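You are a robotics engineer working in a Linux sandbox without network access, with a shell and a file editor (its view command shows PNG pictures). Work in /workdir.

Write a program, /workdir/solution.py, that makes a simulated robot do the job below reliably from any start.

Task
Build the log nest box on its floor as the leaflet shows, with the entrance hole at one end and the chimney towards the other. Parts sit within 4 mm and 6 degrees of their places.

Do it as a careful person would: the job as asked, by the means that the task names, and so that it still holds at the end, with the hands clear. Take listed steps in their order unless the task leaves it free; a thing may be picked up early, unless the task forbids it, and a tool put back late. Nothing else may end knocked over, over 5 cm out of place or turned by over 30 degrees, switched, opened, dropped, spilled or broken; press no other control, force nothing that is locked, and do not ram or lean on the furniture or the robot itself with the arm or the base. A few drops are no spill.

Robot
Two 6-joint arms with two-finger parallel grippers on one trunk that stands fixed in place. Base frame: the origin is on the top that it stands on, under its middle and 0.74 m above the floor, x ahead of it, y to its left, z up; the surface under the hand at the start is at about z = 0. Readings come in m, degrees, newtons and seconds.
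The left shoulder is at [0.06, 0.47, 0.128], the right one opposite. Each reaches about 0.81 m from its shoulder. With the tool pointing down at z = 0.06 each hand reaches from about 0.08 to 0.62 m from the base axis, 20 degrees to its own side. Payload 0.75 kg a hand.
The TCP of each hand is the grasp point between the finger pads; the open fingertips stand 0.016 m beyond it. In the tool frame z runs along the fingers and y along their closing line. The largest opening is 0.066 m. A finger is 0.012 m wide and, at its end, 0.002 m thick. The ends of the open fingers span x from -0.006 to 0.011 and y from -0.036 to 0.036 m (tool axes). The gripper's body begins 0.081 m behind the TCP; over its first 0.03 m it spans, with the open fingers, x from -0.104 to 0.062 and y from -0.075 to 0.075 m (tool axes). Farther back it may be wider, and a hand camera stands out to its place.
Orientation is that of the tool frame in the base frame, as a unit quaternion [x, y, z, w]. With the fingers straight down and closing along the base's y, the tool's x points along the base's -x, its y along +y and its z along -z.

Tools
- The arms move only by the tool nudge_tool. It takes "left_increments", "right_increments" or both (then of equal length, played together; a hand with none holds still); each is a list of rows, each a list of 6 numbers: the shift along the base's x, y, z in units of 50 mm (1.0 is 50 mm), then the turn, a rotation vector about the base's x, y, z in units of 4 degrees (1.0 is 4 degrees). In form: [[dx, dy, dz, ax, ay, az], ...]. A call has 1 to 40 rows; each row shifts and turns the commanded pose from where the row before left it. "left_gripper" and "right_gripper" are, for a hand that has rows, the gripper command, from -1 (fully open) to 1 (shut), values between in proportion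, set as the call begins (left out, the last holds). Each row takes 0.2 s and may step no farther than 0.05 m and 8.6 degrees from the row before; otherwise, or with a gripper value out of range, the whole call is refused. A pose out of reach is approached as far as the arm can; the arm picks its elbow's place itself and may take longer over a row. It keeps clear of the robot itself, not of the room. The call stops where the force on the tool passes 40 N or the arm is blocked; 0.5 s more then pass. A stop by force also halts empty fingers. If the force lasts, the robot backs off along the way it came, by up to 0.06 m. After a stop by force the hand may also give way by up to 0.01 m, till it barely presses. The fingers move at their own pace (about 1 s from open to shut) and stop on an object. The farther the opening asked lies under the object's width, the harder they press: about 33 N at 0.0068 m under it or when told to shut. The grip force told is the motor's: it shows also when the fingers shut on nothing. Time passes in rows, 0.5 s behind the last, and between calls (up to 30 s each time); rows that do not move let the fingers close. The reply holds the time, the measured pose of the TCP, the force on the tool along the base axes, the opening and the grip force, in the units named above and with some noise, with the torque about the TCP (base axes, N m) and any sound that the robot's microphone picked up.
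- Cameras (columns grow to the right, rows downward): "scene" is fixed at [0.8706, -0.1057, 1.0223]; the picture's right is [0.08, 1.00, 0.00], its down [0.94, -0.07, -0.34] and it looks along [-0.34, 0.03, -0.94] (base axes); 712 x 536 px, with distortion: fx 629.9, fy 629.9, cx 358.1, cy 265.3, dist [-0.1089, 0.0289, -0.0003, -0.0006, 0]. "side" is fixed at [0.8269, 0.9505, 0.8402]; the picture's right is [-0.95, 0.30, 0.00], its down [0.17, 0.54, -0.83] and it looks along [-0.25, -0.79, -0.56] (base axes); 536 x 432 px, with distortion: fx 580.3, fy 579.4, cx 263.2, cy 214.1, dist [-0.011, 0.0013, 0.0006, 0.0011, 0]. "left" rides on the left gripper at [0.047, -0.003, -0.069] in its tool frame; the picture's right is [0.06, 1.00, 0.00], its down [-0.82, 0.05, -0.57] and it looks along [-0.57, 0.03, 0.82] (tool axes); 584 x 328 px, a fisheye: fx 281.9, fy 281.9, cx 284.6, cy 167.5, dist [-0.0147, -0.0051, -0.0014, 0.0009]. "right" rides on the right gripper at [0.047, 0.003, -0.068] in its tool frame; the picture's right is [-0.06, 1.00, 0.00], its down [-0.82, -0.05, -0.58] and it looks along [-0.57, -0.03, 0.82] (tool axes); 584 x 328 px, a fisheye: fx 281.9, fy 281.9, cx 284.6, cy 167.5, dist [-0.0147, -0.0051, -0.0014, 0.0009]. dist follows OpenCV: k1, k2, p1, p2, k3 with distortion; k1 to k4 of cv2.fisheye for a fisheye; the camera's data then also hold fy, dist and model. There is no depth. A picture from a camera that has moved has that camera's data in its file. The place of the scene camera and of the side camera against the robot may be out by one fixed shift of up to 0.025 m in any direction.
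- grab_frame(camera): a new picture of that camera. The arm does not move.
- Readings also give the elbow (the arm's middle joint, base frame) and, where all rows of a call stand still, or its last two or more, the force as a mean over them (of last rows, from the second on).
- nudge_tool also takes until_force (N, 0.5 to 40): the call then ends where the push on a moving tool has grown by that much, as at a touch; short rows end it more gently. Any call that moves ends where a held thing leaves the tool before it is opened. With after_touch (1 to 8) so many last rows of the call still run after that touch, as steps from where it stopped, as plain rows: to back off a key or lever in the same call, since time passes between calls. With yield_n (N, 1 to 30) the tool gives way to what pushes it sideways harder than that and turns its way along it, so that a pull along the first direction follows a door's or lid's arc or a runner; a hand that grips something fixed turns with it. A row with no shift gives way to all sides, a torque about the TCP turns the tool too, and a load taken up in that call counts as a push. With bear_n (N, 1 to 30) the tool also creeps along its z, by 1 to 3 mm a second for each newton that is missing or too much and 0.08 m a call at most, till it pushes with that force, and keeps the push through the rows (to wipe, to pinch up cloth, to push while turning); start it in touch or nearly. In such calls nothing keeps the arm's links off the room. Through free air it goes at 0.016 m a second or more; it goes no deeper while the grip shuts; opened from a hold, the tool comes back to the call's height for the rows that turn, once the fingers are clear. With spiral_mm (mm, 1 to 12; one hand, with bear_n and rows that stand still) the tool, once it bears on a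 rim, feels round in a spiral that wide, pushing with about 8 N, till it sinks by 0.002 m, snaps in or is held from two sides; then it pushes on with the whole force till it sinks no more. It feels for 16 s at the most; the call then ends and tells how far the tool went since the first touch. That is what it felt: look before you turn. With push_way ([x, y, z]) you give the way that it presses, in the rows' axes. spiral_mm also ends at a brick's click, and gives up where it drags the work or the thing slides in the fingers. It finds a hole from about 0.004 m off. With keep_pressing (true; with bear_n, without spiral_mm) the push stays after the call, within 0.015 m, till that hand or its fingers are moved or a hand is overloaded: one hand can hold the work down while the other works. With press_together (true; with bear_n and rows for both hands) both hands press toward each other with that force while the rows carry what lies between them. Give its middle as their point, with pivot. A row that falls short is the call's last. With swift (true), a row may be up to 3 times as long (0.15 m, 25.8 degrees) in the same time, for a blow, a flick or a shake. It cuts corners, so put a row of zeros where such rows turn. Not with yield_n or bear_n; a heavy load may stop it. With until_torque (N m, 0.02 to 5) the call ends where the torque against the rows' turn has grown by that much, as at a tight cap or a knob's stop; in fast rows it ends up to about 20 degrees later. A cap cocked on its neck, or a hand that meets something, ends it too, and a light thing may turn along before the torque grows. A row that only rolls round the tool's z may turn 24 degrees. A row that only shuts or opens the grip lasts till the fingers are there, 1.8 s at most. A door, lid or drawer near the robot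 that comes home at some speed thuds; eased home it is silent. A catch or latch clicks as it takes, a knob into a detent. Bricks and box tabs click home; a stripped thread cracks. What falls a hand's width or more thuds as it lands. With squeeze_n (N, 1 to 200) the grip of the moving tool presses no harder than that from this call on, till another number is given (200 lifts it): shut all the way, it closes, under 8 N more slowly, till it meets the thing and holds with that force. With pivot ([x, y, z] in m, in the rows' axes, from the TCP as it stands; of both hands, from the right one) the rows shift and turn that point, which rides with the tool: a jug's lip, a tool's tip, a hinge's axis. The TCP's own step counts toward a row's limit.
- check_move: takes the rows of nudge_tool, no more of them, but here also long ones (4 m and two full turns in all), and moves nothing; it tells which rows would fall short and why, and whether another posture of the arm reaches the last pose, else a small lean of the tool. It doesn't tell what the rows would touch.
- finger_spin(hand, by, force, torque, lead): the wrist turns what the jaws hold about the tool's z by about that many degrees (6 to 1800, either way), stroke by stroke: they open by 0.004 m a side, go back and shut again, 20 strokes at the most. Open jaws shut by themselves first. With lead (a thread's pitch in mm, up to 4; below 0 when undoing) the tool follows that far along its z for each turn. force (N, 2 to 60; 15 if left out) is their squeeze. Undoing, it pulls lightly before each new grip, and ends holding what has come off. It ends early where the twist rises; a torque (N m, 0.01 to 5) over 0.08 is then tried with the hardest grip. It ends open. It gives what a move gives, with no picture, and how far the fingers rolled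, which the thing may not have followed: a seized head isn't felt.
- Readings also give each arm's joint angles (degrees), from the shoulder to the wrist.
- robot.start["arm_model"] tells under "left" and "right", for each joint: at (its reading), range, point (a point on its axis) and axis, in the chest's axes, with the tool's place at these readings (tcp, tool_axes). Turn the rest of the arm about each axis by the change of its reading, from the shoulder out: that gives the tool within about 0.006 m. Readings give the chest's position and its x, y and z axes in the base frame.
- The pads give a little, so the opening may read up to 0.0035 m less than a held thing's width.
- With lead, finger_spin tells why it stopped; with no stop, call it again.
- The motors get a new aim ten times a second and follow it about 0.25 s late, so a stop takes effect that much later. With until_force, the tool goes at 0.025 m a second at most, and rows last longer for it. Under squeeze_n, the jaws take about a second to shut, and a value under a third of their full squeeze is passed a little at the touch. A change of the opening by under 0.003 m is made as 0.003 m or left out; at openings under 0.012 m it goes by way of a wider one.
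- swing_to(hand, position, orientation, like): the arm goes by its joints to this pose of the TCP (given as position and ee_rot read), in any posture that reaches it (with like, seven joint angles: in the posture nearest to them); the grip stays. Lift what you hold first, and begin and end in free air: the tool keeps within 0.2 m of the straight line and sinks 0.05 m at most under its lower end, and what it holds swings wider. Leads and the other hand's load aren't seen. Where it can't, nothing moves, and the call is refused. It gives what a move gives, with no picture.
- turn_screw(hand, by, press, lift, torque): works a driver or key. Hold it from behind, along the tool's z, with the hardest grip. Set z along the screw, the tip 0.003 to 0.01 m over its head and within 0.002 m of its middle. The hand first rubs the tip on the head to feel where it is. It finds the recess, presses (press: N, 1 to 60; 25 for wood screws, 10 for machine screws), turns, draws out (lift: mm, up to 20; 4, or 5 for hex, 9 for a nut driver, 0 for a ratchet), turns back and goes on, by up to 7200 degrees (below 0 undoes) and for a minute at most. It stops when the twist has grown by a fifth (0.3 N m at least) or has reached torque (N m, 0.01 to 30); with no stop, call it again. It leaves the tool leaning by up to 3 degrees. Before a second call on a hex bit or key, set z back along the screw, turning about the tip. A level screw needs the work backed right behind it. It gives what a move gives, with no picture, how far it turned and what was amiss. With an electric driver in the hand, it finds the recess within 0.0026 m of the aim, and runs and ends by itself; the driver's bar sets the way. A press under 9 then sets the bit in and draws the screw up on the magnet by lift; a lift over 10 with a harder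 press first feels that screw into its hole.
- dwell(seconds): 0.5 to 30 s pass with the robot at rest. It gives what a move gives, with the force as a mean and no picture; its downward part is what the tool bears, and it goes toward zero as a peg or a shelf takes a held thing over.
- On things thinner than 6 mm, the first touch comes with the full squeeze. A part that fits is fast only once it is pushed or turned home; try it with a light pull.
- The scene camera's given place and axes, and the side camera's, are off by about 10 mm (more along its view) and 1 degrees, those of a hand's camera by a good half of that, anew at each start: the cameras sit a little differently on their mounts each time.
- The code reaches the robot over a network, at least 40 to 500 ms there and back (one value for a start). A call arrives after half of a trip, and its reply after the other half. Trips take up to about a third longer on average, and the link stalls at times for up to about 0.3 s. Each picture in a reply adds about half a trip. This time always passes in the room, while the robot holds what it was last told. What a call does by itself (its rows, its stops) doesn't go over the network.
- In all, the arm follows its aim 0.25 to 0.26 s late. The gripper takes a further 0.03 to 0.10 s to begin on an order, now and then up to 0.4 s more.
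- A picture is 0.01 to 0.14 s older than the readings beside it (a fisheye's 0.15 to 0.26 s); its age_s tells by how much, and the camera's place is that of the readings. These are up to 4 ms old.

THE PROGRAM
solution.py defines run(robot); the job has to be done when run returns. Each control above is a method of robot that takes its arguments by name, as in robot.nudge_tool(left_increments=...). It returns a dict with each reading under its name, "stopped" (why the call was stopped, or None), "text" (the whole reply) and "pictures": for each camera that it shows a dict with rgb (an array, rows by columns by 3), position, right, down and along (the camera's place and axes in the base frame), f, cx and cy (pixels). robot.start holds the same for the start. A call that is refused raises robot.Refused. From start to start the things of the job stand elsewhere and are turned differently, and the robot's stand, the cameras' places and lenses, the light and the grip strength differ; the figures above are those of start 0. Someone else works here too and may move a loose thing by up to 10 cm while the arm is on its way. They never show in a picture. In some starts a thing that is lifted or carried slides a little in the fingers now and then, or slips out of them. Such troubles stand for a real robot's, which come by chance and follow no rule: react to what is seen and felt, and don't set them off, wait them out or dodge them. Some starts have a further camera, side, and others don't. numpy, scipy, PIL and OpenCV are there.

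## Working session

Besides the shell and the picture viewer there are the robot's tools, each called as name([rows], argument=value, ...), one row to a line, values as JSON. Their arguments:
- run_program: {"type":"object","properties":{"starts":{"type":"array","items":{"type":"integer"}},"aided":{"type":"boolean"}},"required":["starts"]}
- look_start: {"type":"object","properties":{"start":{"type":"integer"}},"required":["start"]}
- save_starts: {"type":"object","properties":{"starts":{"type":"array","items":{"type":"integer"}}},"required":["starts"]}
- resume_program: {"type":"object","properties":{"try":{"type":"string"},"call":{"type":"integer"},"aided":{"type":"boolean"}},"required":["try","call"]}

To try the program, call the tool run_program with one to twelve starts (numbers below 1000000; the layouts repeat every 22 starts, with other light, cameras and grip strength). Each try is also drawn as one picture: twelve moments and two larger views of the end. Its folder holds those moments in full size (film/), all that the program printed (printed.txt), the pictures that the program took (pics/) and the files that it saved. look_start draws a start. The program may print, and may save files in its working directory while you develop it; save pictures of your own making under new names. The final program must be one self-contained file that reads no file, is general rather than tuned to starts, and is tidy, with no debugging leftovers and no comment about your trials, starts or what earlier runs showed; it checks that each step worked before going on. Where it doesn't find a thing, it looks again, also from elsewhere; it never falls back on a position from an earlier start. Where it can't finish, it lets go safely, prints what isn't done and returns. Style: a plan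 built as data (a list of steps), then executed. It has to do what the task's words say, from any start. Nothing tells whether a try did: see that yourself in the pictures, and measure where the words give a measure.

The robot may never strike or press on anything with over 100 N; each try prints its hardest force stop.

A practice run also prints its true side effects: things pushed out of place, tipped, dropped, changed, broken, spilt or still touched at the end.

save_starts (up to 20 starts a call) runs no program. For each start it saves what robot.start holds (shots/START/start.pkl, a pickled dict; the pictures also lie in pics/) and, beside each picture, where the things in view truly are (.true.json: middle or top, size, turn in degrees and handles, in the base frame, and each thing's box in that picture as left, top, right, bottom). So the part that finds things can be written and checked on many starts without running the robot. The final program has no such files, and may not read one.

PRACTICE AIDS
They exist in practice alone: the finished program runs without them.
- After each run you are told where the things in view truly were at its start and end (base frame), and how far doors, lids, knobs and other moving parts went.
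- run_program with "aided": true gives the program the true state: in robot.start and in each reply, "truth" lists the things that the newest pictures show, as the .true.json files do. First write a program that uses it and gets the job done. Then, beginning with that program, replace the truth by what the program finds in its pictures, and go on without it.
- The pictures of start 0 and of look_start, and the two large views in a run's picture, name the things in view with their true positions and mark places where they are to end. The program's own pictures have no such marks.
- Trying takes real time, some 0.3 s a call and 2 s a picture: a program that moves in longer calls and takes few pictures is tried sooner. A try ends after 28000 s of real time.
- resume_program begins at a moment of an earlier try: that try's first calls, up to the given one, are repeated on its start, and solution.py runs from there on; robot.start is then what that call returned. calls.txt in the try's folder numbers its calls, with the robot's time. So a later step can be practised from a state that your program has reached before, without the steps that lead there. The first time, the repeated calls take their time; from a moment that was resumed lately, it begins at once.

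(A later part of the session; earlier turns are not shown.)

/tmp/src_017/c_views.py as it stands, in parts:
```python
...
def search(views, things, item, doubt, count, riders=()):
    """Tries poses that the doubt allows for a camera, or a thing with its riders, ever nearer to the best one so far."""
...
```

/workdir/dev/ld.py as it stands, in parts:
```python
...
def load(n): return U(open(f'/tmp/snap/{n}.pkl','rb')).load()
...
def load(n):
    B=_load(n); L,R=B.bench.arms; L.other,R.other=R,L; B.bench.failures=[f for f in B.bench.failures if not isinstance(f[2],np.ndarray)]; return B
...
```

run_program(starts=[100,101,102,103,104,105,106,107,108,109,110])

```text
start 100: the program ran to its end; ended at 1109 s after 651 calls; force stops 0; side effects: none; picture: runs/019_start100/film.png
truly, at the start (base frame, m): nest box floor middle [0.44, -0.07, 0.027], turned 90.0 degrees; notched log middle [0.572, -0.215, 0.024], turned -180.0 degrees; notched log middle [0.572, -0.268, 0.024], turned -180.0 degrees; notched log middle [0.581, -0.314, 0.024], turned -174.0 degrees; notched log middle [0.572, -0.374, 0.024], turned -180.0 degrees; notched log middle [0.543, -0.419, 0.024], turned 0.0 degrees; notched log middle [0.572, -0.48, 0.024], turned -180.0 degrees; notched log middle [0.455, -0.295, 0.024], turned 90.0 degrees; notched log middle [0.403, -0.295, 0.024], turned 90.0 degrees; notched log middle [0.639, -0.099, 0.024], turned 85.0 degrees; notched log middle [0.585, -0.07, 0.024], turned 90.0 degrees; notched log middle [0.64, 0.13, 0.024], turned 90.0 degrees; notched log middle [0.43, 0.067, 0.024], turned -180.0 degrees; entrance gable middle [0.585, 0.13, 0.05], turned 90.0 degrees; plain gable middle [0.351, -0.4, 0.05], turned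 100.0 degrees; ridge pole middle [0.43, 0.122, 0.02], turned 90.0 degrees
truly, at the end (base frame, m): nest box floor middle [0.44, -0.07, 0.027], turned 90.0 degrees; notched log middle [0.441, -0.126, 0.054], turned 180.0 degrees; notched log middle [0.441, -0.127, 0.078], turned 180.0 degrees; notched log middle [0.441, -0.014, 0.078], turned -180.0 degrees; notched log middle [0.497, -0.07, 0.09], turned -90.0 degrees; notched log middle [0.385, -0.071, 0.09], turned 90.0 degrees; notched log middle [0.442, -0.127, 0.101], turned -180.0 degrees; notched log middle [0.497, -0.07, 0.066], turned 90.0 degrees; notched log middle [0.385, -0.07, 0.066], turned 90.0 degrees; notched log middle [0.441, -0.014, 0.054], turned 0.0 degrees; notched log middle [0.385, -0.07, 0.042], turned 90.0 degrees; notched log middle [0.441, -0.015, 0.101], turned -180.0 degrees; notched log middle [0.497, -0.07, 0.042], turned 90.0 degrees; entrance gable middle [0.498, -0.071, 0.14], turned 90.0 degrees; plain gable middle [0.385, -0.071, 0.14], turned 90.0 degrees; ridge pole middle [0.442, -0.07, 0.169], turned -90.0 degrees
The nest box is built. No part is seen more than 2.9 mm beside its place.

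start 101: the program ran to its end; ended at 1156 s after 663 calls; force stops 0; side effects: none; picture: runs/019_start101/film.png
truly, at the start (base frame, m): nest box floor middle [0.44, -0.07, 0.027], turned 90.0 degrees; notched log middle [0.572, -0.215, 0.024], turned -180.0 degrees; notched log middle [0.572, -0.268, 0.024], turned -180.0 degrees; notched log middle [0.572, -0.321, 0.024], turned -180.0 degrees; notched log middle [0.572, -0.374, 0.024], turned -180.0 degrees; notched log middle [0.572, -0.427, 0.024], turned -180.0 degrees; notched log middle [0.572, -0.48, 0.024], turned -180.0 degrees; notched log middle [0.455, -0.295, 0.024], turned 90.0 degrees; notched log middle [0.403, -0.295, 0.024], turned 90.0 degrees; notched log middle [0.64, -0.07, 0.024], turned 90.0 degrees; notched log middle [0.585, -0.07, 0.024], turned 90.0 degrees; notched log middle [0.64, 0.13, 0.024], turned 90.0 degrees; notched log middle [0.43, 0.067, 0.024], turned -180.0 degrees; entrance gable middle [0.585, 0.13, 0.05], turned 90.0 degrees; plain gable middle [0.35, -0.295, 0.05], turned 90.0 degrees; ridge pole middle [0.43, 0.122, 0.02], turned 90.0 degrees
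truly, at the end (base frame, m): nest box floor middle [0.44, -0.07, 0.027], turned 90.0 degrees; notched log middle [0.441, -0.125, 0.054], turned -180.0 degrees; notched log middle [0.441, -0.126, 0.078], turned 180.0 degrees; notched log middle [0.441, -0.014, 0.078], turned 180.0 degrees; notched log middle [0.497, -0.07, 0.09], turned -90.0 degrees; notched log middle [0.385, -0.07, 0.09], turned -90.0 degrees; notched log middle [0.441, -0.126, 0.101], turned 180.0 degrees; notched log middle [0.497, -0.069, 0.066], turned 90.0 degrees; notched log middle [0.385, -0.069, 0.066], turned 90.0 degrees; notched log middle [0.441, -0.013, 0.054], turned 180.0 degrees; notched log middle [0.385, -0.069, 0.042], turned 90.0 degrees; notched log middle [0.442, -0.014, 0.101], turned 180.0 degrees; notched log middle [0.497, -0.069, 0.042], turned 90.0 degrees; entrance gable middle [0.497, -0.07, 0.14], turned 90.0 degrees; plain gable middle [0.386, -0.07, 0.14], turned 90.0 degrees; ridge pole middle [0.442, -0.07, 0.169], turned -90.0 degrees
The nest box is built. No part is seen more than 1.7 mm beside its place.

start 102: the program ran to its end; ended at 1163 s after 607 calls; force stops 0; side effects: none; picture: runs/019_start102/film.png
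truly, at the start (base frame, m): nest box floor middle [0.439, -0.072, 0.027], turned 91.0 degrees; notched log middle [0.574, -0.215, 0.024], turned -179.0 degrees; notched log middle [0.575, -0.268, 0.024], turned -179.0 degrees; notched log middle [0.576, -0.321, 0.024], turned -179.0 degrees; notched log middle [0.576, -0.374, 0.024], turned -179.0 degrees; notched log middle [0.577, -0.427, 0.024], turned -179.0 degrees; notched log middle [0.578, -0.48, 0.024], turned -179.0 degrees; notched log middle [0.458, -0.297, 0.024], turned 91.0 degrees; notched log middle [0.406, -0.298, 0.024], turned 91.0 degrees; notched log middle [0.639, -0.069, 0.024], turned 91.0 degrees; notched log middle [0.584, -0.07, 0.024], turned 91.0 degrees; notched log middle [0.636, 0.131, 0.024], turned 91.0 degrees; notched log middle [0.427, 0.064, 0.024], turned -179.0 degrees; entrance gable middle [0.615, 0.324, 0.05], turned -110.0 degrees; plain gable middle [0.353, -0.299, 0.05], turned 91.0 degrees; ridge pole middle [0.426, 0.119, 0.02], turned 91.0 degrees
truly, at the end (base frame, m): nest box floor middle [0.44, -0.072, 0.027], turned 91.0 degrees; notched log middle [0.441, -0.129, 0.054], turned -179.0 degrees; notched log middle [0.441, -0.128, 0.078], turned -180.0 degrees; notched log middle [0.439, -0.016, 0.078], turned -180.0 degrees; notched log middle [0.384, -0.073, 0.09], turned -89.0 degrees; notched log middle [0.44, -0.129, 0.101], turned -180.0 degrees; notched log middle [0.439, -0.017, 0.101], turned -180.0 degrees; notched log middle [0.496, -0.072, 0.066], turned -89.0 degrees; notched log middle [0.384, -0.073, 0.066], turned 91.0 degrees; notched log middle [0.439, -0.017, 0.054], turned -179.0 degrees; notched log middle [0.384, -0.074, 0.042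], turned 91.0 degrees; notched log middle [0.496, -0.072, 0.09], turned 91.0 degrees; notched log middle [0.496, -0.072, 0.042], turned 91.0 degrees; entrance gable middle [0.496, -0.073, 0.14], turned -89.0 degrees; plain gable middle [0.384, -0.073, 0.14], turned 90.0 degrees; ridge pole middle [0.439, -0.073, 0.169], turned -89.0 degrees
The nest box is built. No part is seen more than 2.7 mm beside its place.

start 103: the program ran to its end; ended at 1274 s after 693 calls; force stops 0; side effects: none; picture: runs/019_start103/film.png
truly, at the start (base frame, m): nest box floor middle [0.44, -0.07, 0.027], turned 90.0 degrees; notched log middle [0.572, -0.215, 0.024], turned -180.0 degrees; notched log middle [0.572, -0.268, 0.024], turned -180.0 degrees; notched log middle [0.572, -0.321, 0.024], turned -180.0 degrees; notched log middle [0.572, -0.374, 0.024], turned -180.0 degrees; notched log middle [0.572, -0.427, 0.024], turned -180.0 degrees; notched log middle [0.572, -0.48, 0.024], turned -180.0 degrees; notched log middle [0.455, -0.295, 0.024], turned 90.0 degrees; notched log middle [0.398, -0.274, 0.024], turned -86.0 degrees; notched log middle [0.64, -0.07, 0.024], turned 90.0 degrees; notched log middle [0.585, -0.07, 0.024], turned 90.0 degrees; notched log middle [0.662, 0.127, 0.024], turned 77.0 degrees; notched log middle [0.43, 0.067, 0.024], turned -180.0 degrees; entrance gable middle [0.585, 0.13, 0.05], turned 90.0 degrees; plain gable middle [0.35, -0.295, 0.05], turned 90.0 degrees; ridge pole middle [0.43, 0.122, 0.02], turned 90.0 degrees
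truly, at the end (base frame, m): nest box floor middle [0.44, -0.07, 0.027], turned 90.0 degrees; notched log middle [0.441, -0.126, 0.054], turned -180.0 degrees; notched log middle [0.441, -0.126, 0.078], turned -180.0 degrees; notched log middle [0.44, -0.014, 0.078], turned -180.0 degrees; notched log middle [0.497, -0.07, 0.09], turned -89.0 degrees; notched log middle [0.385, -0.07, 0.09], turned -90.0 degrees; notched log middle [0.441, -0.126, 0.101], turned -179.0 degrees; notched log middle [0.385, -0.071, 0.066], turned 90.0 degrees; notched log middle [0.497, -0.071, 0.066], turned 90.0 degrees; notched log middle [0.441, -0.014, 0.054], turned -180.0 degrees; notched log middle [0.385, -0.07, 0.042], turned 90.0 degrees; notched log middle [0.44, -0.014, 0.101], turned 1.0 degrees; notched log middle [0.497, -0.07, 0.042], turned 90.0 degrees; entrance gable middle [0.497, -0.07, 0.14], turned 91.0 degrees; plain gable middle [0.385, -0.071, 0.14], turned 90.0 degrees; ridge pole middle [0.44, -0.071, 0.169], turned -90.0 degrees
The nest box is built. No part is seen more than 2.0 mm beside its place.

start 104: the program ran to its end; ended at 959 s after 589 calls; force stops 0; side effects: none; picture: runs/019_start104/film.png
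truly, at the start (base frame, m): nest box floor middle [0.433, -0.118, 0.027], turned 90.0 degrees; notched log middle [0.565, -0.262, 0.024], turned -180.0 degrees; notched log middle [0.565, -0.315, 0.024], turned -180.0 degrees; notched log middle [0.566, -0.368, 0.024], turned -180.0 degrees; notched log middle [0.566, -0.421, 0.024], turned -180.0 degrees; notched log middle [0.566, -0.474, 0.024], turned -180.0 degrees; notched log middle [0.505, -0.528, 0.024], turned -176.0 degrees; notched log middle [0.449, -0.343, 0.024], turned 90.0 degrees; notched log middle [0.397, -0.343, 0.024], turned 90.0 degrees; notched log middle [0.633, -0.117, 0.024], turned 90.0 degrees; notched log middle [0.578, -0.117, 0.024], turned 90.0 degrees; notched log middle [0.632, 0.083, 0.024], turned 90.0 degrees; notched log middle [0.422, 0.019, 0.024], turned -180.0 degrees; entrance gable middle [0.577, 0.083, 0.05], turned 90.0 degrees; plain gable middle [0.338, -0.379, 0.05], turned 87.0 degrees; ridge pole middle [0.422, 0.074, 0.02], turned 90.0 degrees
truly, at the end (base frame, m): nest box floor middle [0.433, -0.118, 0.027], turned 90.0 degrees; notched log middle [0.434, -0.173, 0.054], turned -180.0 degrees; notched log middle [0.434, -0.174, 0.078], turned -180.0 degrees; notched log middle [0.433, -0.062, 0.078], turned -180.0 degrees; notched log middle [0.49, -0.117, 0.09], turned -90.0 degrees; notched log middle [0.377, -0.118, 0.09], turned -90.0 degrees; notched log middle [0.434, -0.173, 0.101], turned -180.0 degrees; notched log middle [0.49, -0.117, 0.066], turned -90.0 degrees; notched log middle [0.378, -0.117, 0.066], turned -90.0 degrees; notched log middle [0.433, -0.061, 0.054], turned 0.0 degrees; notched log middle [0.377, -0.118, 0.042], turned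 -90.0 degrees; notched log middle [0.434, -0.061, 0.101], turned -180.0 degrees; notched log middle [0.489, -0.117, 0.042], turned -90.0 degrees; entrance gable middle [0.49, -0.117, 0.14], turned 90.0 degrees; plain gable middle [0.378, -0.117, 0.14], turned 90.0 degrees; ridge pole middle [0.433, -0.117, 0.169], turned 90.0 degrees
The nest box is built. No part is seen more than 1.6 mm beside its place.

start 105: the program ran to its end; ended at 1074 s after 631 calls; force stops 0; side effects: none; picture: runs/019_start105/film.png
truly, at the start (base frame, m): nest box floor middle [0.437, -0.068, 0.027], turned 91.0 degrees; notched log middle [0.572, -0.211, 0.024], turned -179.0 degrees; notched log middle [0.572, -0.264, 0.024], turned -179.0 degrees; notched log middle [0.573, -0.317, 0.024], turned -179.0 degrees; notched log middle [0.574, -0.37, 0.024], turned -179.0 degrees; notched log middle [0.575, -0.423, 0.024], turned -179.0 degrees; notched log middle [0.576, -0.476, 0.024], turned -179.0 degrees; notched log middle [0.456, -0.293, 0.024], turned 91.0 degrees; notched log middle [0.404, -0.294, 0.024], turned 91.0 degrees; notched log middle [0.637, -0.065, 0.024], turned 91.0 degrees; notched log middle [0.582, -0.066, 0.024], turned 91.0 degrees; notched log middle [0.633, 0.135, 0.024], turned 91.0 degrees; notched log middle [0.424, 0.068, 0.024], turned -179.0 degrees; entrance gable middle [0.578, 0.134, 0.05], turned 91.0 degrees; plain gable middle [0.351, -0.295, 0.05], turned 91.0 degrees; ridge pole middle [0.423, 0.123, 0.02], turned 91.0 degrees
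truly, at the end (base frame, m): nest box floor middle [0.437, -0.068, 0.027], turned 91.0 degrees; notched log middle [0.439, -0.124, 0.054], turned -179.0 degrees; notched log middle [0.439, -0.124, 0.078], turned -179.0 degrees; notched log middle [0.437, -0.012, 0.078], turned -179.0 degrees; notched log middle [0.494, -0.068, 0.09], turned -89.0 degrees; notched log middle [0.382, -0.07, 0.09], turned -89.0 degrees; notched log middle [0.439, -0.124, 0.101], turned -179.0 degrees; notched log middle [0.494, -0.067, 0.066], turned -89.0 degrees; notched log middle [0.382, -0.069, 0.066], turned 91.0 degrees; notched log middle [0.436, -0.012, 0.054], turned -179.0 degrees; notched log middle [0.381, -0.069, 0.042], turned 91.0 degrees; notched log middle [0.437, -0.012, 0.101], turned -179.0 degrees; notched log middle [0.493, -0.067, 0.042], turned 91.0 degrees; entrance gable middle [0.494, -0.067, 0.14], turned 91.0 degrees; plain gable middle [0.382, -0.07, 0.14], turned 91.0 degrees; ridge pole middle [0.439, -0.068, 0.169], turned -88.0 degrees
The nest box is built. No part is seen more than 1.6 mm beside its place.

start 106: the program ran to its end; ended at 1109 s after 686 calls; force stops 0; side effects: none; picture: runs/019_start106/film.png
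truly, at the start (base frame, m): nest box floor middle [0.44, -0.07, 0.027], turned 90.0 degrees; notched log middle [0.572, -0.215, 0.024], turned -180.0 degrees; notched log middle [0.572, -0.268, 0.024], turned -180.0 degrees; notched log middle [0.572, -0.321, 0.024], turned -180.0 degrees; notched log middle [0.572, -0.374, 0.024], turned -180.0 degrees; notched log middle [0.572, -0.427, 0.024], turned -180.0 degrees; notched log middle [0.572, -0.48, 0.024], turned -180.0 degrees; notched log middle [0.455, -0.295, 0.024], turned 90.0 degrees; notched log middle [0.403, -0.295, 0.024], turned 90.0 degrees; notched log middle [0.653, -0.093, 0.024], turned -84.0 degrees; notched log middle [0.585, -0.07, 0.024], turned 90.0 degrees; notched log middle [0.64, 0.13, 0.024], turned 90.0 degrees; notched log middle [0.43, 0.067, 0.024], turned -180.0 degrees; entrance gable middle [0.585, 0.13, 0.05], turned 90.0 degrees; plain gable middle [0.35, -0.295, 0.05], turned 90.0 degrees; ridge pole middle [0.43, 0.122, 0.02], turned 90.0 degrees
truly, at the end (base frame, m): nest box floor middle [0.44, -0.07, 0.027], turned 90.0 degrees; notched log middle [0.441, -0.125, 0.054], turned -180.0 degrees; notched log middle [0.442, -0.125, 0.078], turned -180.0 degrees; notched log middle [0.441, -0.013, 0.078], turned -180.0 degrees; notched log middle [0.498, -0.068, 0.09], turned -90.0 degrees; notched log middle [0.386, -0.069, 0.09], turned -90.0 degrees; notched log middle [0.442, -0.125, 0.101], turned -180.0 degrees; notched log middle [0.498, -0.069, 0.066], turned -90.0 degrees; notched log middle [0.386, -0.069, 0.066], turned 90.0 degrees; notched log middle [0.441, -0.013, 0.054], turned 0.0 degrees; notched log middle [0.385, -0.069, 0.042], turned 90.0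 degrees; notched log middle [0.442, -0.013, 0.101], turned -180.0 degrees; notched log middle [0.497, -0.069, 0.042], turned 90.0 degrees; entrance gable middle [0.498, -0.069, 0.14], turned 90.0 degrees; plain gable middle [0.386, -0.07, 0.14], turned 90.0 degrees; ridge pole middle [0.442, -0.07, 0.169], turned -90.0 degrees
The nest box is built. No part is seen more than 3.1 mm beside its place.

start 107: the program ran to its end; ended at 1172 s after 695 calls; force stops 0; side effects: none; picture: runs/019_start107/film.png
truly, at the start (base frame, m): nest box floor middle [0.44, -0.07, 0.027], turned 90.0 degrees; notched log middle [0.572, -0.215, 0.024], turned -180.0 degrees; notched log middle [0.608, -0.276, 0.024], turned -4.0 degrees; notched log middle [0.572, -0.321, 0.024], turned -180.0 degrees; notched log middle [0.572, -0.374, 0.024], turned -180.0 degrees; notched log middle [0.548, -0.416, 0.024], turned -5.0 degrees; notched log middle [0.572, -0.48, 0.024], turned -180.0 degrees; notched log middle [0.455, -0.295, 0.024], turned 90.0 degrees; notched log middle [0.403, -0.295, 0.024], turned 90.0 degrees; notched log middle [0.64, -0.07, 0.024], turned 90.0 degrees; notched log middle [0.587, -0.096, 0.024], turned 98.0 degrees; notched log middle [0.64, 0.13, 0.024], turned 90.0 degrees; notched log middle [0.43, 0.067, 0.024], turned -180.0 degrees; entrance gable middle [0.585, 0.13, 0.05], turned 90.0 degrees; plain gable middle [0.345, -0.273, 0.05], turned 76.0 degrees; ridge pole middle [0.43, 0.122, 0.02], turned 90.0 degrees
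truly, at the end (base frame, m): nest box floor middle [0.44, -0.069, 0.027], turned 90.0 degrees; notched log middle [0.441, -0.124, 0.054], turned -180.0 degrees; notched log middle [0.441, -0.123, 0.078], turned 0.0 degrees; notched log middle [0.441, -0.011, 0.078], turned -180.0 degrees; notched log middle [0.497, -0.066, 0.09], turned -90.0 degrees; notched log middle [0.441, -0.123, 0.101], turned 0.0 degrees; notched log middle [0.44, -0.011, 0.101], turned -180.0 degrees; notched log middle [0.497, -0.067, 0.066], turned -90.0 degrees; notched log middle [0.385, -0.068, 0.066], turned 90.0 degrees; notched log middle [0.441, -0.012, 0.054], turned -180.0 degrees; notched log middle [0.385, -0.069, 0.042], turned 90.0 degrees; notched log middle [0.385, -0.067, 0.09], turned 90.0 degrees; notched log middle [0.497, -0.069, 0.042], turned 90.0 degrees; entrance gable middle [0.496, -0.067, 0.14], turned 90.0 degrees; plain gable middle [0.384, -0.068, 0.14], turned 90.0 degrees; ridge pole middle [0.442, -0.068, 0.169], turned -90.0 degrees
The nest box is built. No part is seen more than 2.5 mm beside its place.

start 108: the program ran to its end; ended at 1100 s after 654 calls; force stops 0; side effects: none; picture: runs/019_start108/film.png
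truly, at the start (base frame, m): nest box floor middle [0.44, -0.07, 0.027], turned 90.0 degrees; notched log middle [0.572, -0.215, 0.024], turned -180.0 degrees; notched log middle [0.572, -0.268, 0.024], turned -180.0 degrees; notched log middle [0.572, -0.321, 0.024], turned -180.0 degrees; notched log middle [0.572, -0.374, 0.024], turned -180.0 degrees; notched log middle [0.589, -0.418, 0.024], turned 7.0 degrees; notched log middle [0.572, -0.48, 0.024], turned -180.0 degrees; notched log middle [0.455, -0.295, 0.024], turned 90.0 degrees; notched log middle [0.403, -0.295, 0.024], turned 90.0 degrees; notched log middle [0.64, -0.07, 0.024], turned 90.0 degrees; notched log middle [0.595, -0.098, 0.024], turned -87.0 degrees; notched log middle [0.64, 0.13, 0.024], turned 90.0 degrees; notched log middle [0.43, 0.067, 0.024], turned -180.0 degrees; entrance gable middle [0.555, 0.131, 0.05], turned -93.0 degrees; plain gable middle [0.259, -0.362, 0.011], turned -109.0 degrees; ridge pole middle [0.43, 0.122, 0.02], turned 90.0 degrees
truly, at the end (base frame, m): nest box floor middle [0.44, -0.07, 0.027], turned 90.0 degrees; notched log middle [0.44, -0.126, 0.054], turned -180.0 degrees; notched log middle [0.44, -0.126, 0.078], turned 180.0 degrees; notched log middle [0.496, -0.071, 0.09], turned -90.0 degrees; notched log middle [0.384, -0.071, 0.09], turned -90.0 degrees; notched log middle [0.44, -0.127, 0.101], turned 0.0 degrees; notched log middle [0.44, -0.015, 0.101], turned 180.0 degrees; notched log middle [0.497, -0.07, 0.066], turned 90.0 degrees; notched log middle [0.384, -0.07, 0.066], turned 90.0 degrees; notched log middle [0.44, -0.014, 0.054], turned 0.0 degrees; notched log middle [0.384, -0.07, 0.042], turned -90.0 degrees; notched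 log middle [0.44, -0.014, 0.078], turned 180.0 degrees; notched log middle [0.496, -0.07, 0.042], turned -90.0 degrees; entrance gable middle [0.495, -0.072, 0.14], turned -90.0 degrees; plain gable middle [0.383, -0.072, 0.14], turned 90.0 degrees; ridge pole middle [0.44, -0.072, 0.169], turned -90.0 degrees
The nest box is built. No part is seen more than 3.4 mm beside its place.

start 109: the program ran to its end; ended at 1145 s after 723 calls; force stops 0; side effects: none; picture: runs/019_start109/film.png
truly, at the start (base frame, m): nest box floor middle [0.44, -0.07, 0.027], turned 90.0 degrees; notched log middle [0.572, -0.215, 0.024], turned 180.0 degrees; notched log middle [0.572, -0.268, 0.024], turned 180.0 degrees; notched log middle [0.572, -0.321, 0.024], turned 180.0 degrees; notched log middle [0.572, -0.374, 0.024], turned 180.0 degrees; notched log middle [0.572, -0.427, 0.024], turned 180.0 degrees; notched log middle [0.572, -0.48, 0.024], turned 180.0 degrees; notched log middle [0.455, -0.295, 0.024], turned 90.0 degrees; notched log middle [0.403, -0.295, 0.024], turned 90.0 degrees; notched log middle [0.64, -0.07, 0.024], turned 90.0 degrees; notched log middle [0.585, -0.07, 0.024], turned 90.0 degrees; notched log middle [0.64, 0.13, 0.024], turned 90.0 degrees; notched log middle [0.43, 0.067, 0.024], turned 180.0 degrees; entrance gable middle [0.585, 0.13, 0.05], turned 90.0 degrees; plain gable middle [0.35, -0.295, 0.05], turned 90.0 degrees; ridge pole middle [0.43, 0.122, 0.02], turned 90.0 degrees
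truly, at the end (base frame, m): nest box floor middle [0.441, -0.07, 0.027], turned 90.0 degrees; notched log middle [0.442, -0.127, 0.054], turned 180.0 degrees; notched log middle [0.442, -0.128, 0.078], turned 180.0 degrees; notched log middle [0.443, -0.016, 0.078], turned 180.0 degrees; notched log middle [0.498, -0.071, 0.09], turned -90.0 degrees; notched log middle [0.386, -0.071, 0.09], turned -90.0 degrees; notched log middle [0.442, -0.127, 0.101], turned 180.0 degrees; notched log middle [0.498, -0.071, 0.066], turned -90.0 degrees; notched log middle [0.386, -0.071, 0.066], turned 90.0 degrees; notched log middle [0.442, -0.015, 0.054], turned 0.0 degrees; notched log middle [0.385, -0.07, 0.042], turned 90.0 degrees; notched log middle [0.442, -0.015, 0.101], turned 180.0 degrees; notched log middle [0.497, -0.07, 0.042], turned 90.0 degrees; entrance gable middle [0.498, -0.071, 0.14], turned -90.0 degrees; plain gable middle [0.386, -0.071, 0.14], turned 90.0 degrees; ridge pole middle [0.441, -0.071, 0.169], turned -90.0 degrees
The nest box is built. No part is seen more than 2.9 mm beside its place.

start 110: the program ran to its end; ended at 1002 s after 625 calls; force stops 0; side effects: none; picture: runs/019_start110/film.png
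truly, at the start (base frame, m): nest box floor middle [0.44, -0.07, 0.027], turned 90.0 degrees; notched log middle [0.572, -0.215, 0.024], turned 180.0 degrees; notched log middle [0.572, -0.268, 0.024], turned 180.0 degrees; notched log middle [0.572, -0.321, 0.024], turned 180.0 degrees; notched log middle [0.572, -0.374, 0.024], turned 180.0 degrees; notched log middle [0.527, -0.429, 0.024], turned -177.0 degrees; notched log middle [0.572, -0.48, 0.024], turned 180.0 degrees; notched log middle [0.455, -0.295, 0.024], turned 90.0 degrees; notched log middle [0.403, -0.295, 0.024], turned 90.0 degrees; notched log middle [0.64, -0.07, 0.024], turned 90.0 degrees; notched log middle [0.585, -0.07, 0.024], turned 90.0 degrees; notched log middle [0.64, 0.13, 0.024], turned 90.0 degrees; notched log middle [0.43, 0.067, 0.024], turned 180.0 degrees; entrance gable middle [0.585, 0.13, 0.05], turned 90.0 degrees; plain gable middle [0.343, -0.354, 0.05], turned 84.0 degrees; ridge pole middle [0.43, 0.122, 0.02], turned 90.0 degrees
truly, at the end (base frame, m): nest box floor middle [0.44, -0.07, 0.027], turned 90.0 degrees; notched log middle [0.441, -0.126, 0.054], turned -180.0 degrees; notched log middle [0.441, -0.126, 0.078], turned 180.0 degrees; notched log middle [0.44, -0.013, 0.078], turned 0.0 degrees; notched log middle [0.497, -0.07, 0.09], turned -89.0 degrees; notched log middle [0.385, -0.069, 0.09], turned -90.0 degrees; notched log middle [0.441, -0.126, 0.101], turned 180.0 degrees; notched log middle [0.496, -0.07, 0.066], turned -90.0 degrees; notched log middle [0.384, -0.07, 0.066], turned -90.0 degrees; notched log middle [0.44, -0.014, 0.054], turned -180.0 degrees; notched log middle [0.384, -0.07, 0.042], turned 90.0 degrees; notched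 log middle [0.441, -0.013, 0.101], turned 180.0 degrees; notched log middle [0.496, -0.07, 0.042], turned 90.0 degrees; entrance gable middle [0.497, -0.069, 0.14], turned 90.0 degrees; plain gable middle [0.385, -0.069, 0.14], turned 90.0 degrees; ridge pole middle [0.441, -0.069, 0.169], turned -90.0 degrees
The nest box is built. No part is seen more than 2.3 mm beside its place.
```

View /workdir/runs/019_start108/film.png

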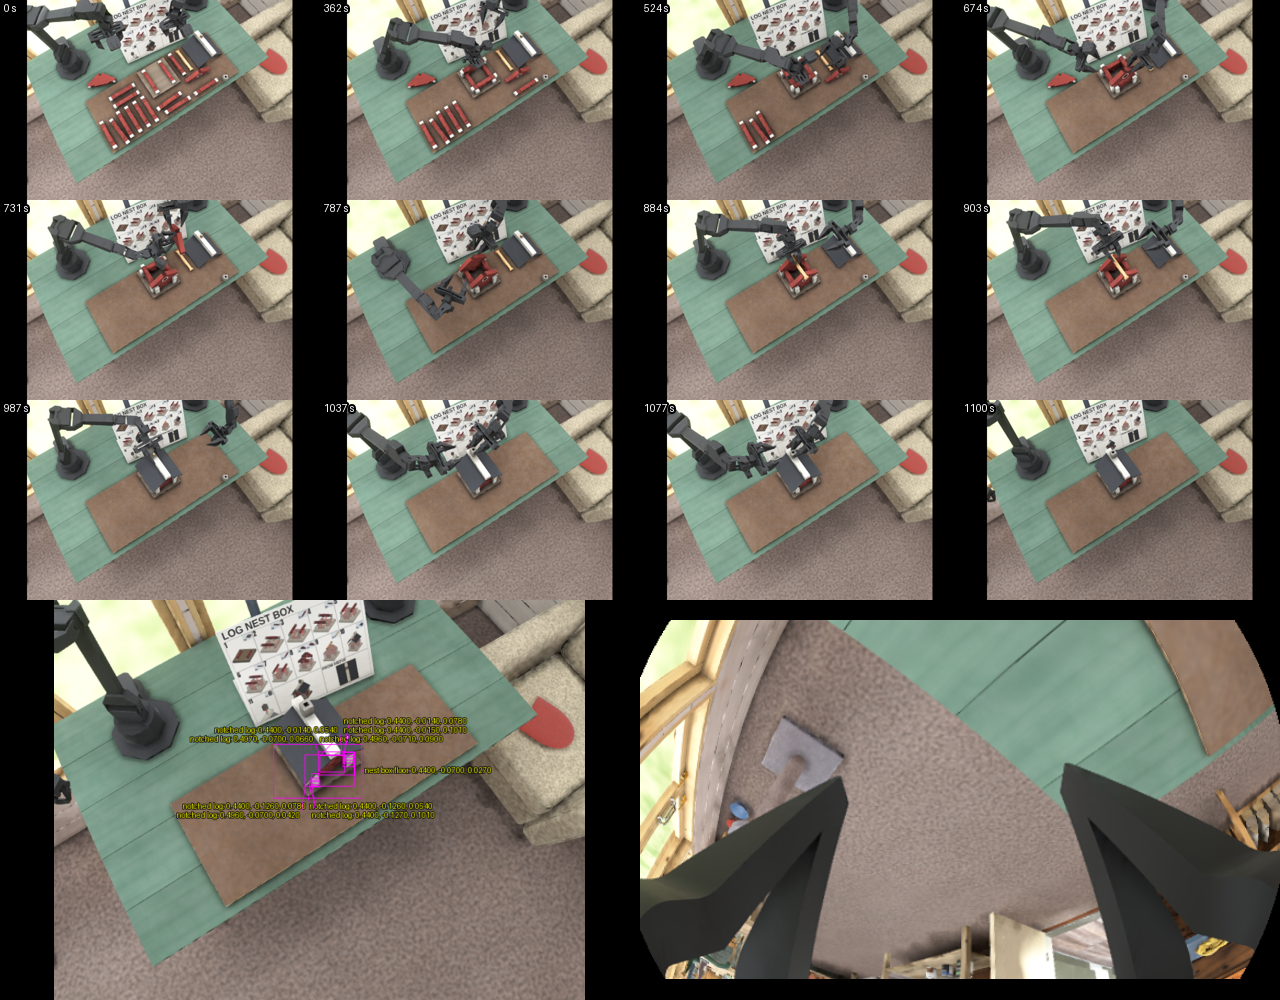

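```bash
cd /workdir; for d in runs/019_start*; do echo $d; grep "PRINT\|HOOK\|EXCEPTION\|STOPPED" $d/log.txt | cut -c1-160; done; ls runs/019_start108/film
```

```text
runs/019_start100
[340 544s] STOPPED stopped in row 5 (left hand): the held thing left the tool; the commanded pose is now the measured one time: 544.5
[340 544s] PRINT Stage 7: the left arm was stopped: stopped in row 5 (left hand): the held thing left the tool; the commanded pose is now the measured one.
[650 1109s] PRINT The nest box is built. No part is seen more than 2.9 mm beside its place.
runs/019_start101
[283 480s] PRINT Stage 6: the way to the log is no longer free.
[323 552s] STOPPED stopped in row 7 (right hand): the held thing left the tool; the commanded pose is now the measured one time: 552.4
[323 552s] PRINT Stage 6: the right arm was stopped: stopped in row 7 (right hand): the held thing left the tool; the commanded pose is now the measured one.
[662 1155s] PRINT The nest box is built. No part is seen more than 1.7 mm beside its place.
runs/019_start102
[606 1162s] PRINT The nest box is built. No part is seen more than 2.7 mm beside its place.
runs/019_start103
[300 536s] STOPPED stopped in row 7 (right hand): the held thing left the tool; the commanded pose is now the measured one time: 535.6
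[300 536s] PRINT Stage 6: the right arm was stopped: stopped in row 7 (right hand): the held thing left the tool; the commanded pose is now the measured one.
[654 1187s] PRINT Stage 11: the chimney is not where it was.
[692 1274s] PRINT The nest box is built. No part is seen more than 2.0 mm beside its place.
runs/019_start104
[588 958s] PRINT The nest box is built. No part is seen more than 1.6 mm beside its place.
runs/019_start105
[630 1074s] PRINT The nest box is built. No part is seen more than 1.6 mm beside its place.
runs/019_start106
[685 1109s] PRINT The nest box is built. No part is seen more than 3.1 mm beside its place.
runs/019_start107
[694 1172s] PRINT The nest box is built. No part is seen more than 2.5 mm beside its place.
runs/019_start108
[653 1099s] PRINT The nest box is built. No part is seen more than 3.4 mm beside its place.
runs/019_start109
[159 295s] STOPPED stopped in row 6 (right hand): the held thing left the tool; the commanded pose is now the measured one time: 294.9
[159 295s] PRINT Stage 4: the right arm was stopped: stopped in row 6 (right hand): the held thing left the tool; the commanded pose is now the measured one.
[722 1145s] PRINT The nest box is built. No part is seen more than 2.9 mm beside its place.
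runs/019_start110
[624 1002s] PRINT The nest box is built. No part is seen more than 2.3 mm beside its place.
00_0s.png
01_362s.png
02_524s.png
03_674s.png
04_731s.png
05_787s.png
06_884s.png
07_903s.png
08_987s.png
09_1037s.png
10_1077s.png
11_1100s.png
```

```bash
cd /workdir; cat > dev/ends.py <<'E'
import sys,glob,cv2,json,numpy as np,re
ims=[]
for d in sys.argv[1:]:
    P=sorted(glob.glob(d+'/pics/*.png'),key=lambda p:int(re.search(r'pics/(\d+)',p).group(1)))
    sc=[p for p in P if 'scene' in p][-1]; im=cv2.imread(sc); j=json.load(open(sc[:-4]+'.json'))
    v=np.array([.44,-.07,.12])-np.array(j['position']); z=v@j['along']; u=j['cx']+j['f']*(v@j['right'])/z; w=j['cy']+j['f']*(v@j['down'])/z
    r=int(j['f']*.17/z); c=cv2.getRectSubPix(im,(2*r,2*r),(float(u),float(w))); c=cv2.resize(c,(300,300),interpolation=cv2.INTER_CUBIC)
    cv2.putText(c,d.split('start')[-1],(4,20),0,.7,(0,255,255),2); ims.append(c)
while len(ims)%4: ims.append(ims[0]*0)
cv2.imwrite('v/a.png',np.vstack([np.hstack(ims[i:i+4]) for i in range(0,len(ims),4)]))
E
python3 dev/ends.py runs/019_start*; ls runs/019_start108/pics | tail -8
```

```text
677_right.json
677_right.png
678_scene.json
678_scene.png
679_scene.json
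679_scene.png
682_scene.json
682_scene.png
```

View /workdir/v/a.png

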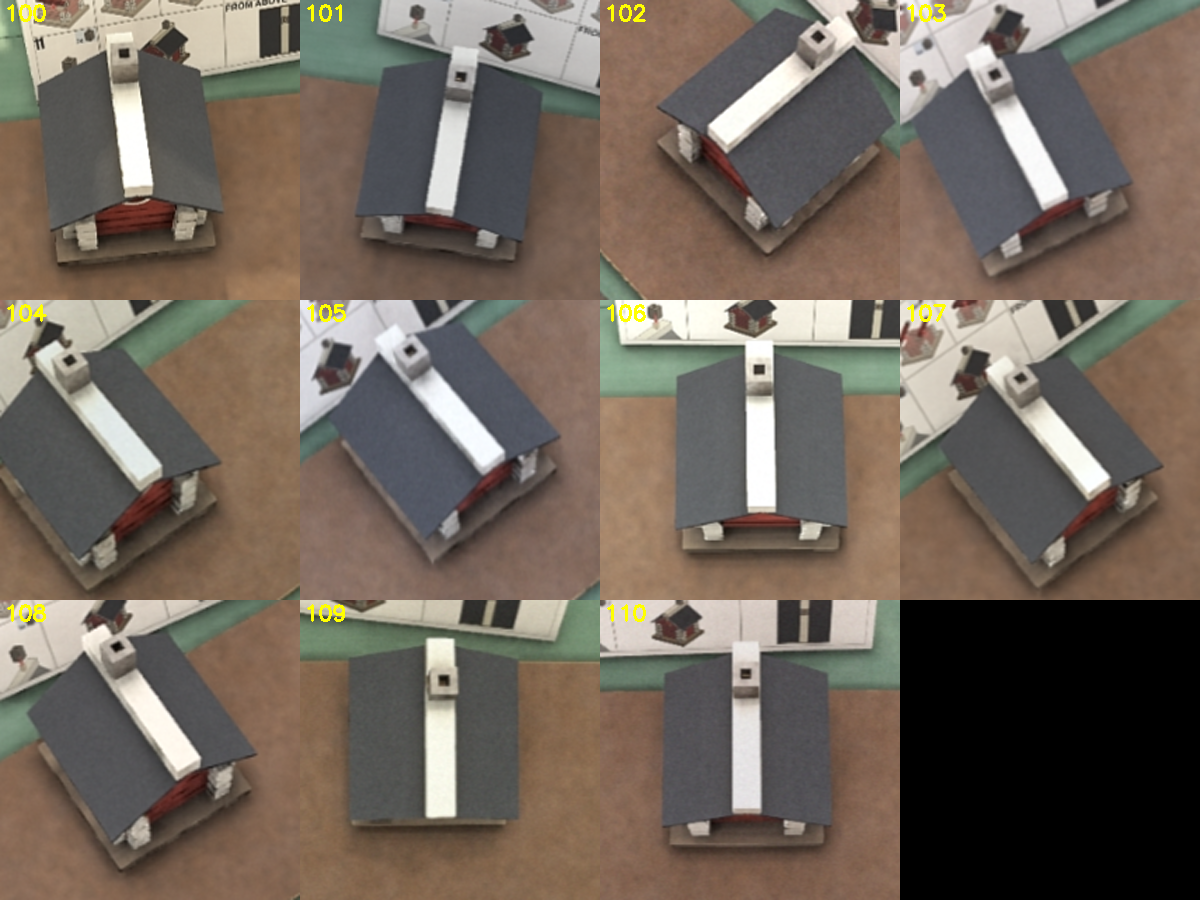

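```bash
cd /workdir; for s in 100 102 106 107 108 109 110; do echo == $s; grep misfit runs/019_start$s/log.txt | tail -8 | awk -v n="$(tail -1 runs/019_start$s/log.txt | cut -d' ' -f1)" '{print}' | cut -c1-90; done; sed -n 1,37p src/h_job.py
```

```text
== 100
[642 1088s] misfit chimney [-0.1 -1.5  0.1] dz -0.1
[642 1088s] misfit chimney [-0.2  0.2  0.2] dz -0.1
[650 1109s] misfit log [-1.5  1.4 -0. ] dz 0.0
[650 1109s] misfit log [-2.6  1.3  0. ] dz 0.0
[650 1109s] misfit log [-0.8  0.5 -0. ] dz 0.0
[650 1109s] misfit entrance gable [ 0.9  1.5 -0. ] dz 0.0
[650 1109s] misfit plain gable [1.5 1.7 0. ] dz 0.0
[650 1109s] misfit ridge pole [-1.5  1.3  0. ] dz 0.0
== 102
[564 1075s] misfit roof [0.2 0.2 0. ] dz 0.3
[594 1136s] misfit chimney [ 0.   0.3 -2. ] dz 1.2
[598 1140s] misfit chimney [ 1.4  0.3 -0.5] dz -0.6
[598 1140s] misfit chimney [ 1.   0.9 -0.9] dz -0.6
[606 1162s] misfit log [ 0.7  1.6 -0. ] dz -0.0
[606 1162s] misfit log [0.5 1.7 0. ] dz 0.0
[606 1162s] misfit entrance gable [ 2.4 -0.7  0. ] dz -0.0
[606 1162s] misfit ridge pole [2.1 1.6 0. ] dz -0.0
== 106
[640 1036s] misfit roof [-1.1 -0.9  0.8] dz -0.6
[673 1088s] misfit chimney [ 0.  -0.8 -3.8] dz 0.4
[677 1091s] misfit chimney [ 0.6 -0.4  0.1] dz 0.5
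[677 1091s] misfit chimney [0.4 0.6 0.1] dz 0.5
[685 1109s] misfit log [-0.2 -1.5  0. ] dz 0.0
[685 1109s] misfit log [-3.1 -0.1  0. ] dz -0.0
[685 1109s] misfit entrance gable [-0.3  1.6  0. ] dz -0.0
[685 1109s] misfit plain gable [0.8 1.6 0. ] dz -0.0
== 107
[646 1071s] misfit roof [ 0.2 -0.5 -0.5] dz 1.5
[678 1140s] misfit chimney [-1.1 -0.4  8.1] dz -0.2
[682 1145s] misfit chimney [-0.5  0.8 -6.7] dz 0.1
[686 1150s] misfit chimney [-0.4  0.6  1.7] dz 0.3
[686 1150s] misfit chimney [-0.1  1.6  1.7] dz 0.3
[694 1172s] misfit log [ 0.4 -2.2  0. ] dz -0.0
[694 1172s] misfit log [-1.4 -2.1  0. ] dz -0.0
[694 1172s] misfit log [-0.4 -1.8  0. ] dz -0.0
== 108
[645 1076s] misfit chimney [ 2.6 -1.4  1.2] dz -1.9
[650 1083s] misfit chimney [ 2.9 -1.7  0.9] dz -1.4
[653 1099s] misfit log [ 2.2 -0.6  0. ] dz 0.0
[653 1099s] misfit entrance gable [ 2.1 -2.2  0. ] dz 0.0
[653 1099s] misfit plain gable [ 2.  -1.4  0. ] dz -0.0
[653 1099s] misfit ridge pole [0.6 2.  0. ] dz 0.0
[653 1099s] misfit roof [ 2.1  2.7 -0. ] dz 0.0
[653 1099s] misfit chimney [1.7 2.9 0. ] dz 0.0
== 109
[722 1145s] misfit log [2.2 1.1 0. ] dz 0.0
[722 1145s] misfit log [-2.1  0.9  0. ] dz 0.0
[722 1145s] misfit log [-2.3  0.4  0. ] dz 0.0
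[722 1145s] misfit log [0.9 2.2 0. ] dz 0.0
[722 1145s] misfit log [2.2 1.9 0. ] dz 0.0
[722 1145s] misfit log [-2.6  1.1  0. ] dz 0.0
[722 1145s] misfit entrance gable [1.3 2.6 0. ] dz -0.0
[722 1145s] misfit roof [-2.1  1.8  0. ] dz 0.0
== 110
[584 934s] misfit roof [-0.9 -0.   1. ] dz -0.1
[612 981s] misfit chimney [ 1.4 -0.6 -4.8] dz -0.7
[616 984s] misfit chimney [ 1.5 -1.2 -0.9] dz -1.0
[616 984s] misfit chimney [ 1.5 -2.1 -0.9] dz -1.0
[621 989s] misfit chimney [-0.2 -2.3  0. ] dz -0.2
[624 1002s] misfit log [-2.3  0.1  0. ] dz -0.0
[624 1002s] misfit plain gable [-1.   1.9  0. ] dz 0.0
[624 1002s] misfit chimney [-2.3  0.2  0. ] dz -0.0


# ---------------------------------------------------------------- the plan, as the leaflet shows it

@dataclass(eq=False)
class Step:
    """One part, its pose on the floor (x along the sills, towards the chimney) and the stage that it rests on."""
    stage: int
    kind: str
    place: np.ndarray
    on: int


SILL, COURSE, WALL = 18 * MM, 12 * MM, 56 * MM
EAVES = SILL + 6 * COURSE
ACROSS = turn("z", 90)

FOUNDATION = Step(1, "floor", np.eye(4), 0)
PLAN = [Step(1 + course, "log", shift(z=SILL + course * COURSE) @ turn("z", 90 * (course % 2)) @ shift(y=side * WALL), course)
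        for course in range(1, 7) for side in (1, -1)] + [
    Step(8, "entrance gable", shift(-WALL, 0, EAVES) @ ACROSS, 7),
    Step(8, "plain gable", shift(WALL, 0, EAVES) @ ACROSS, 7),
    Step(9, "ridge pole", shift(z=EAVES + 67.5 * MM), 8),
    Step(10, "roof", shift(z=EAVES + 15.3 * MM), 8),
    Step(11, "chimney", shift(40.2 * MM, 0, EAVES + 126.6 * MM), 10),
]

# Where a part meets the parts below.
JOINTS = np.array([(-WALL, 0, 0), (WALL, 0, 0)])

# How high over its seat a part waits, and at what height it is sure to have engaged (mm). On a rim it is rubbed round.
DESCENTS = {"log": (13, 0), "plain gable": (14, 0), "entrance gable": (14, 0), "ridge pole": (22, 9), "roof": (22, 0), "chimney": (24, 11)}
RUB = [shift()] + [shift(*turn("z", degrees)[:2, 0] * radius * MM) for radius, step in ((1.7, 60), (3.1, 36)) for degrees in range(0, 360, step)]

MOST_SETBACKS = 12
```

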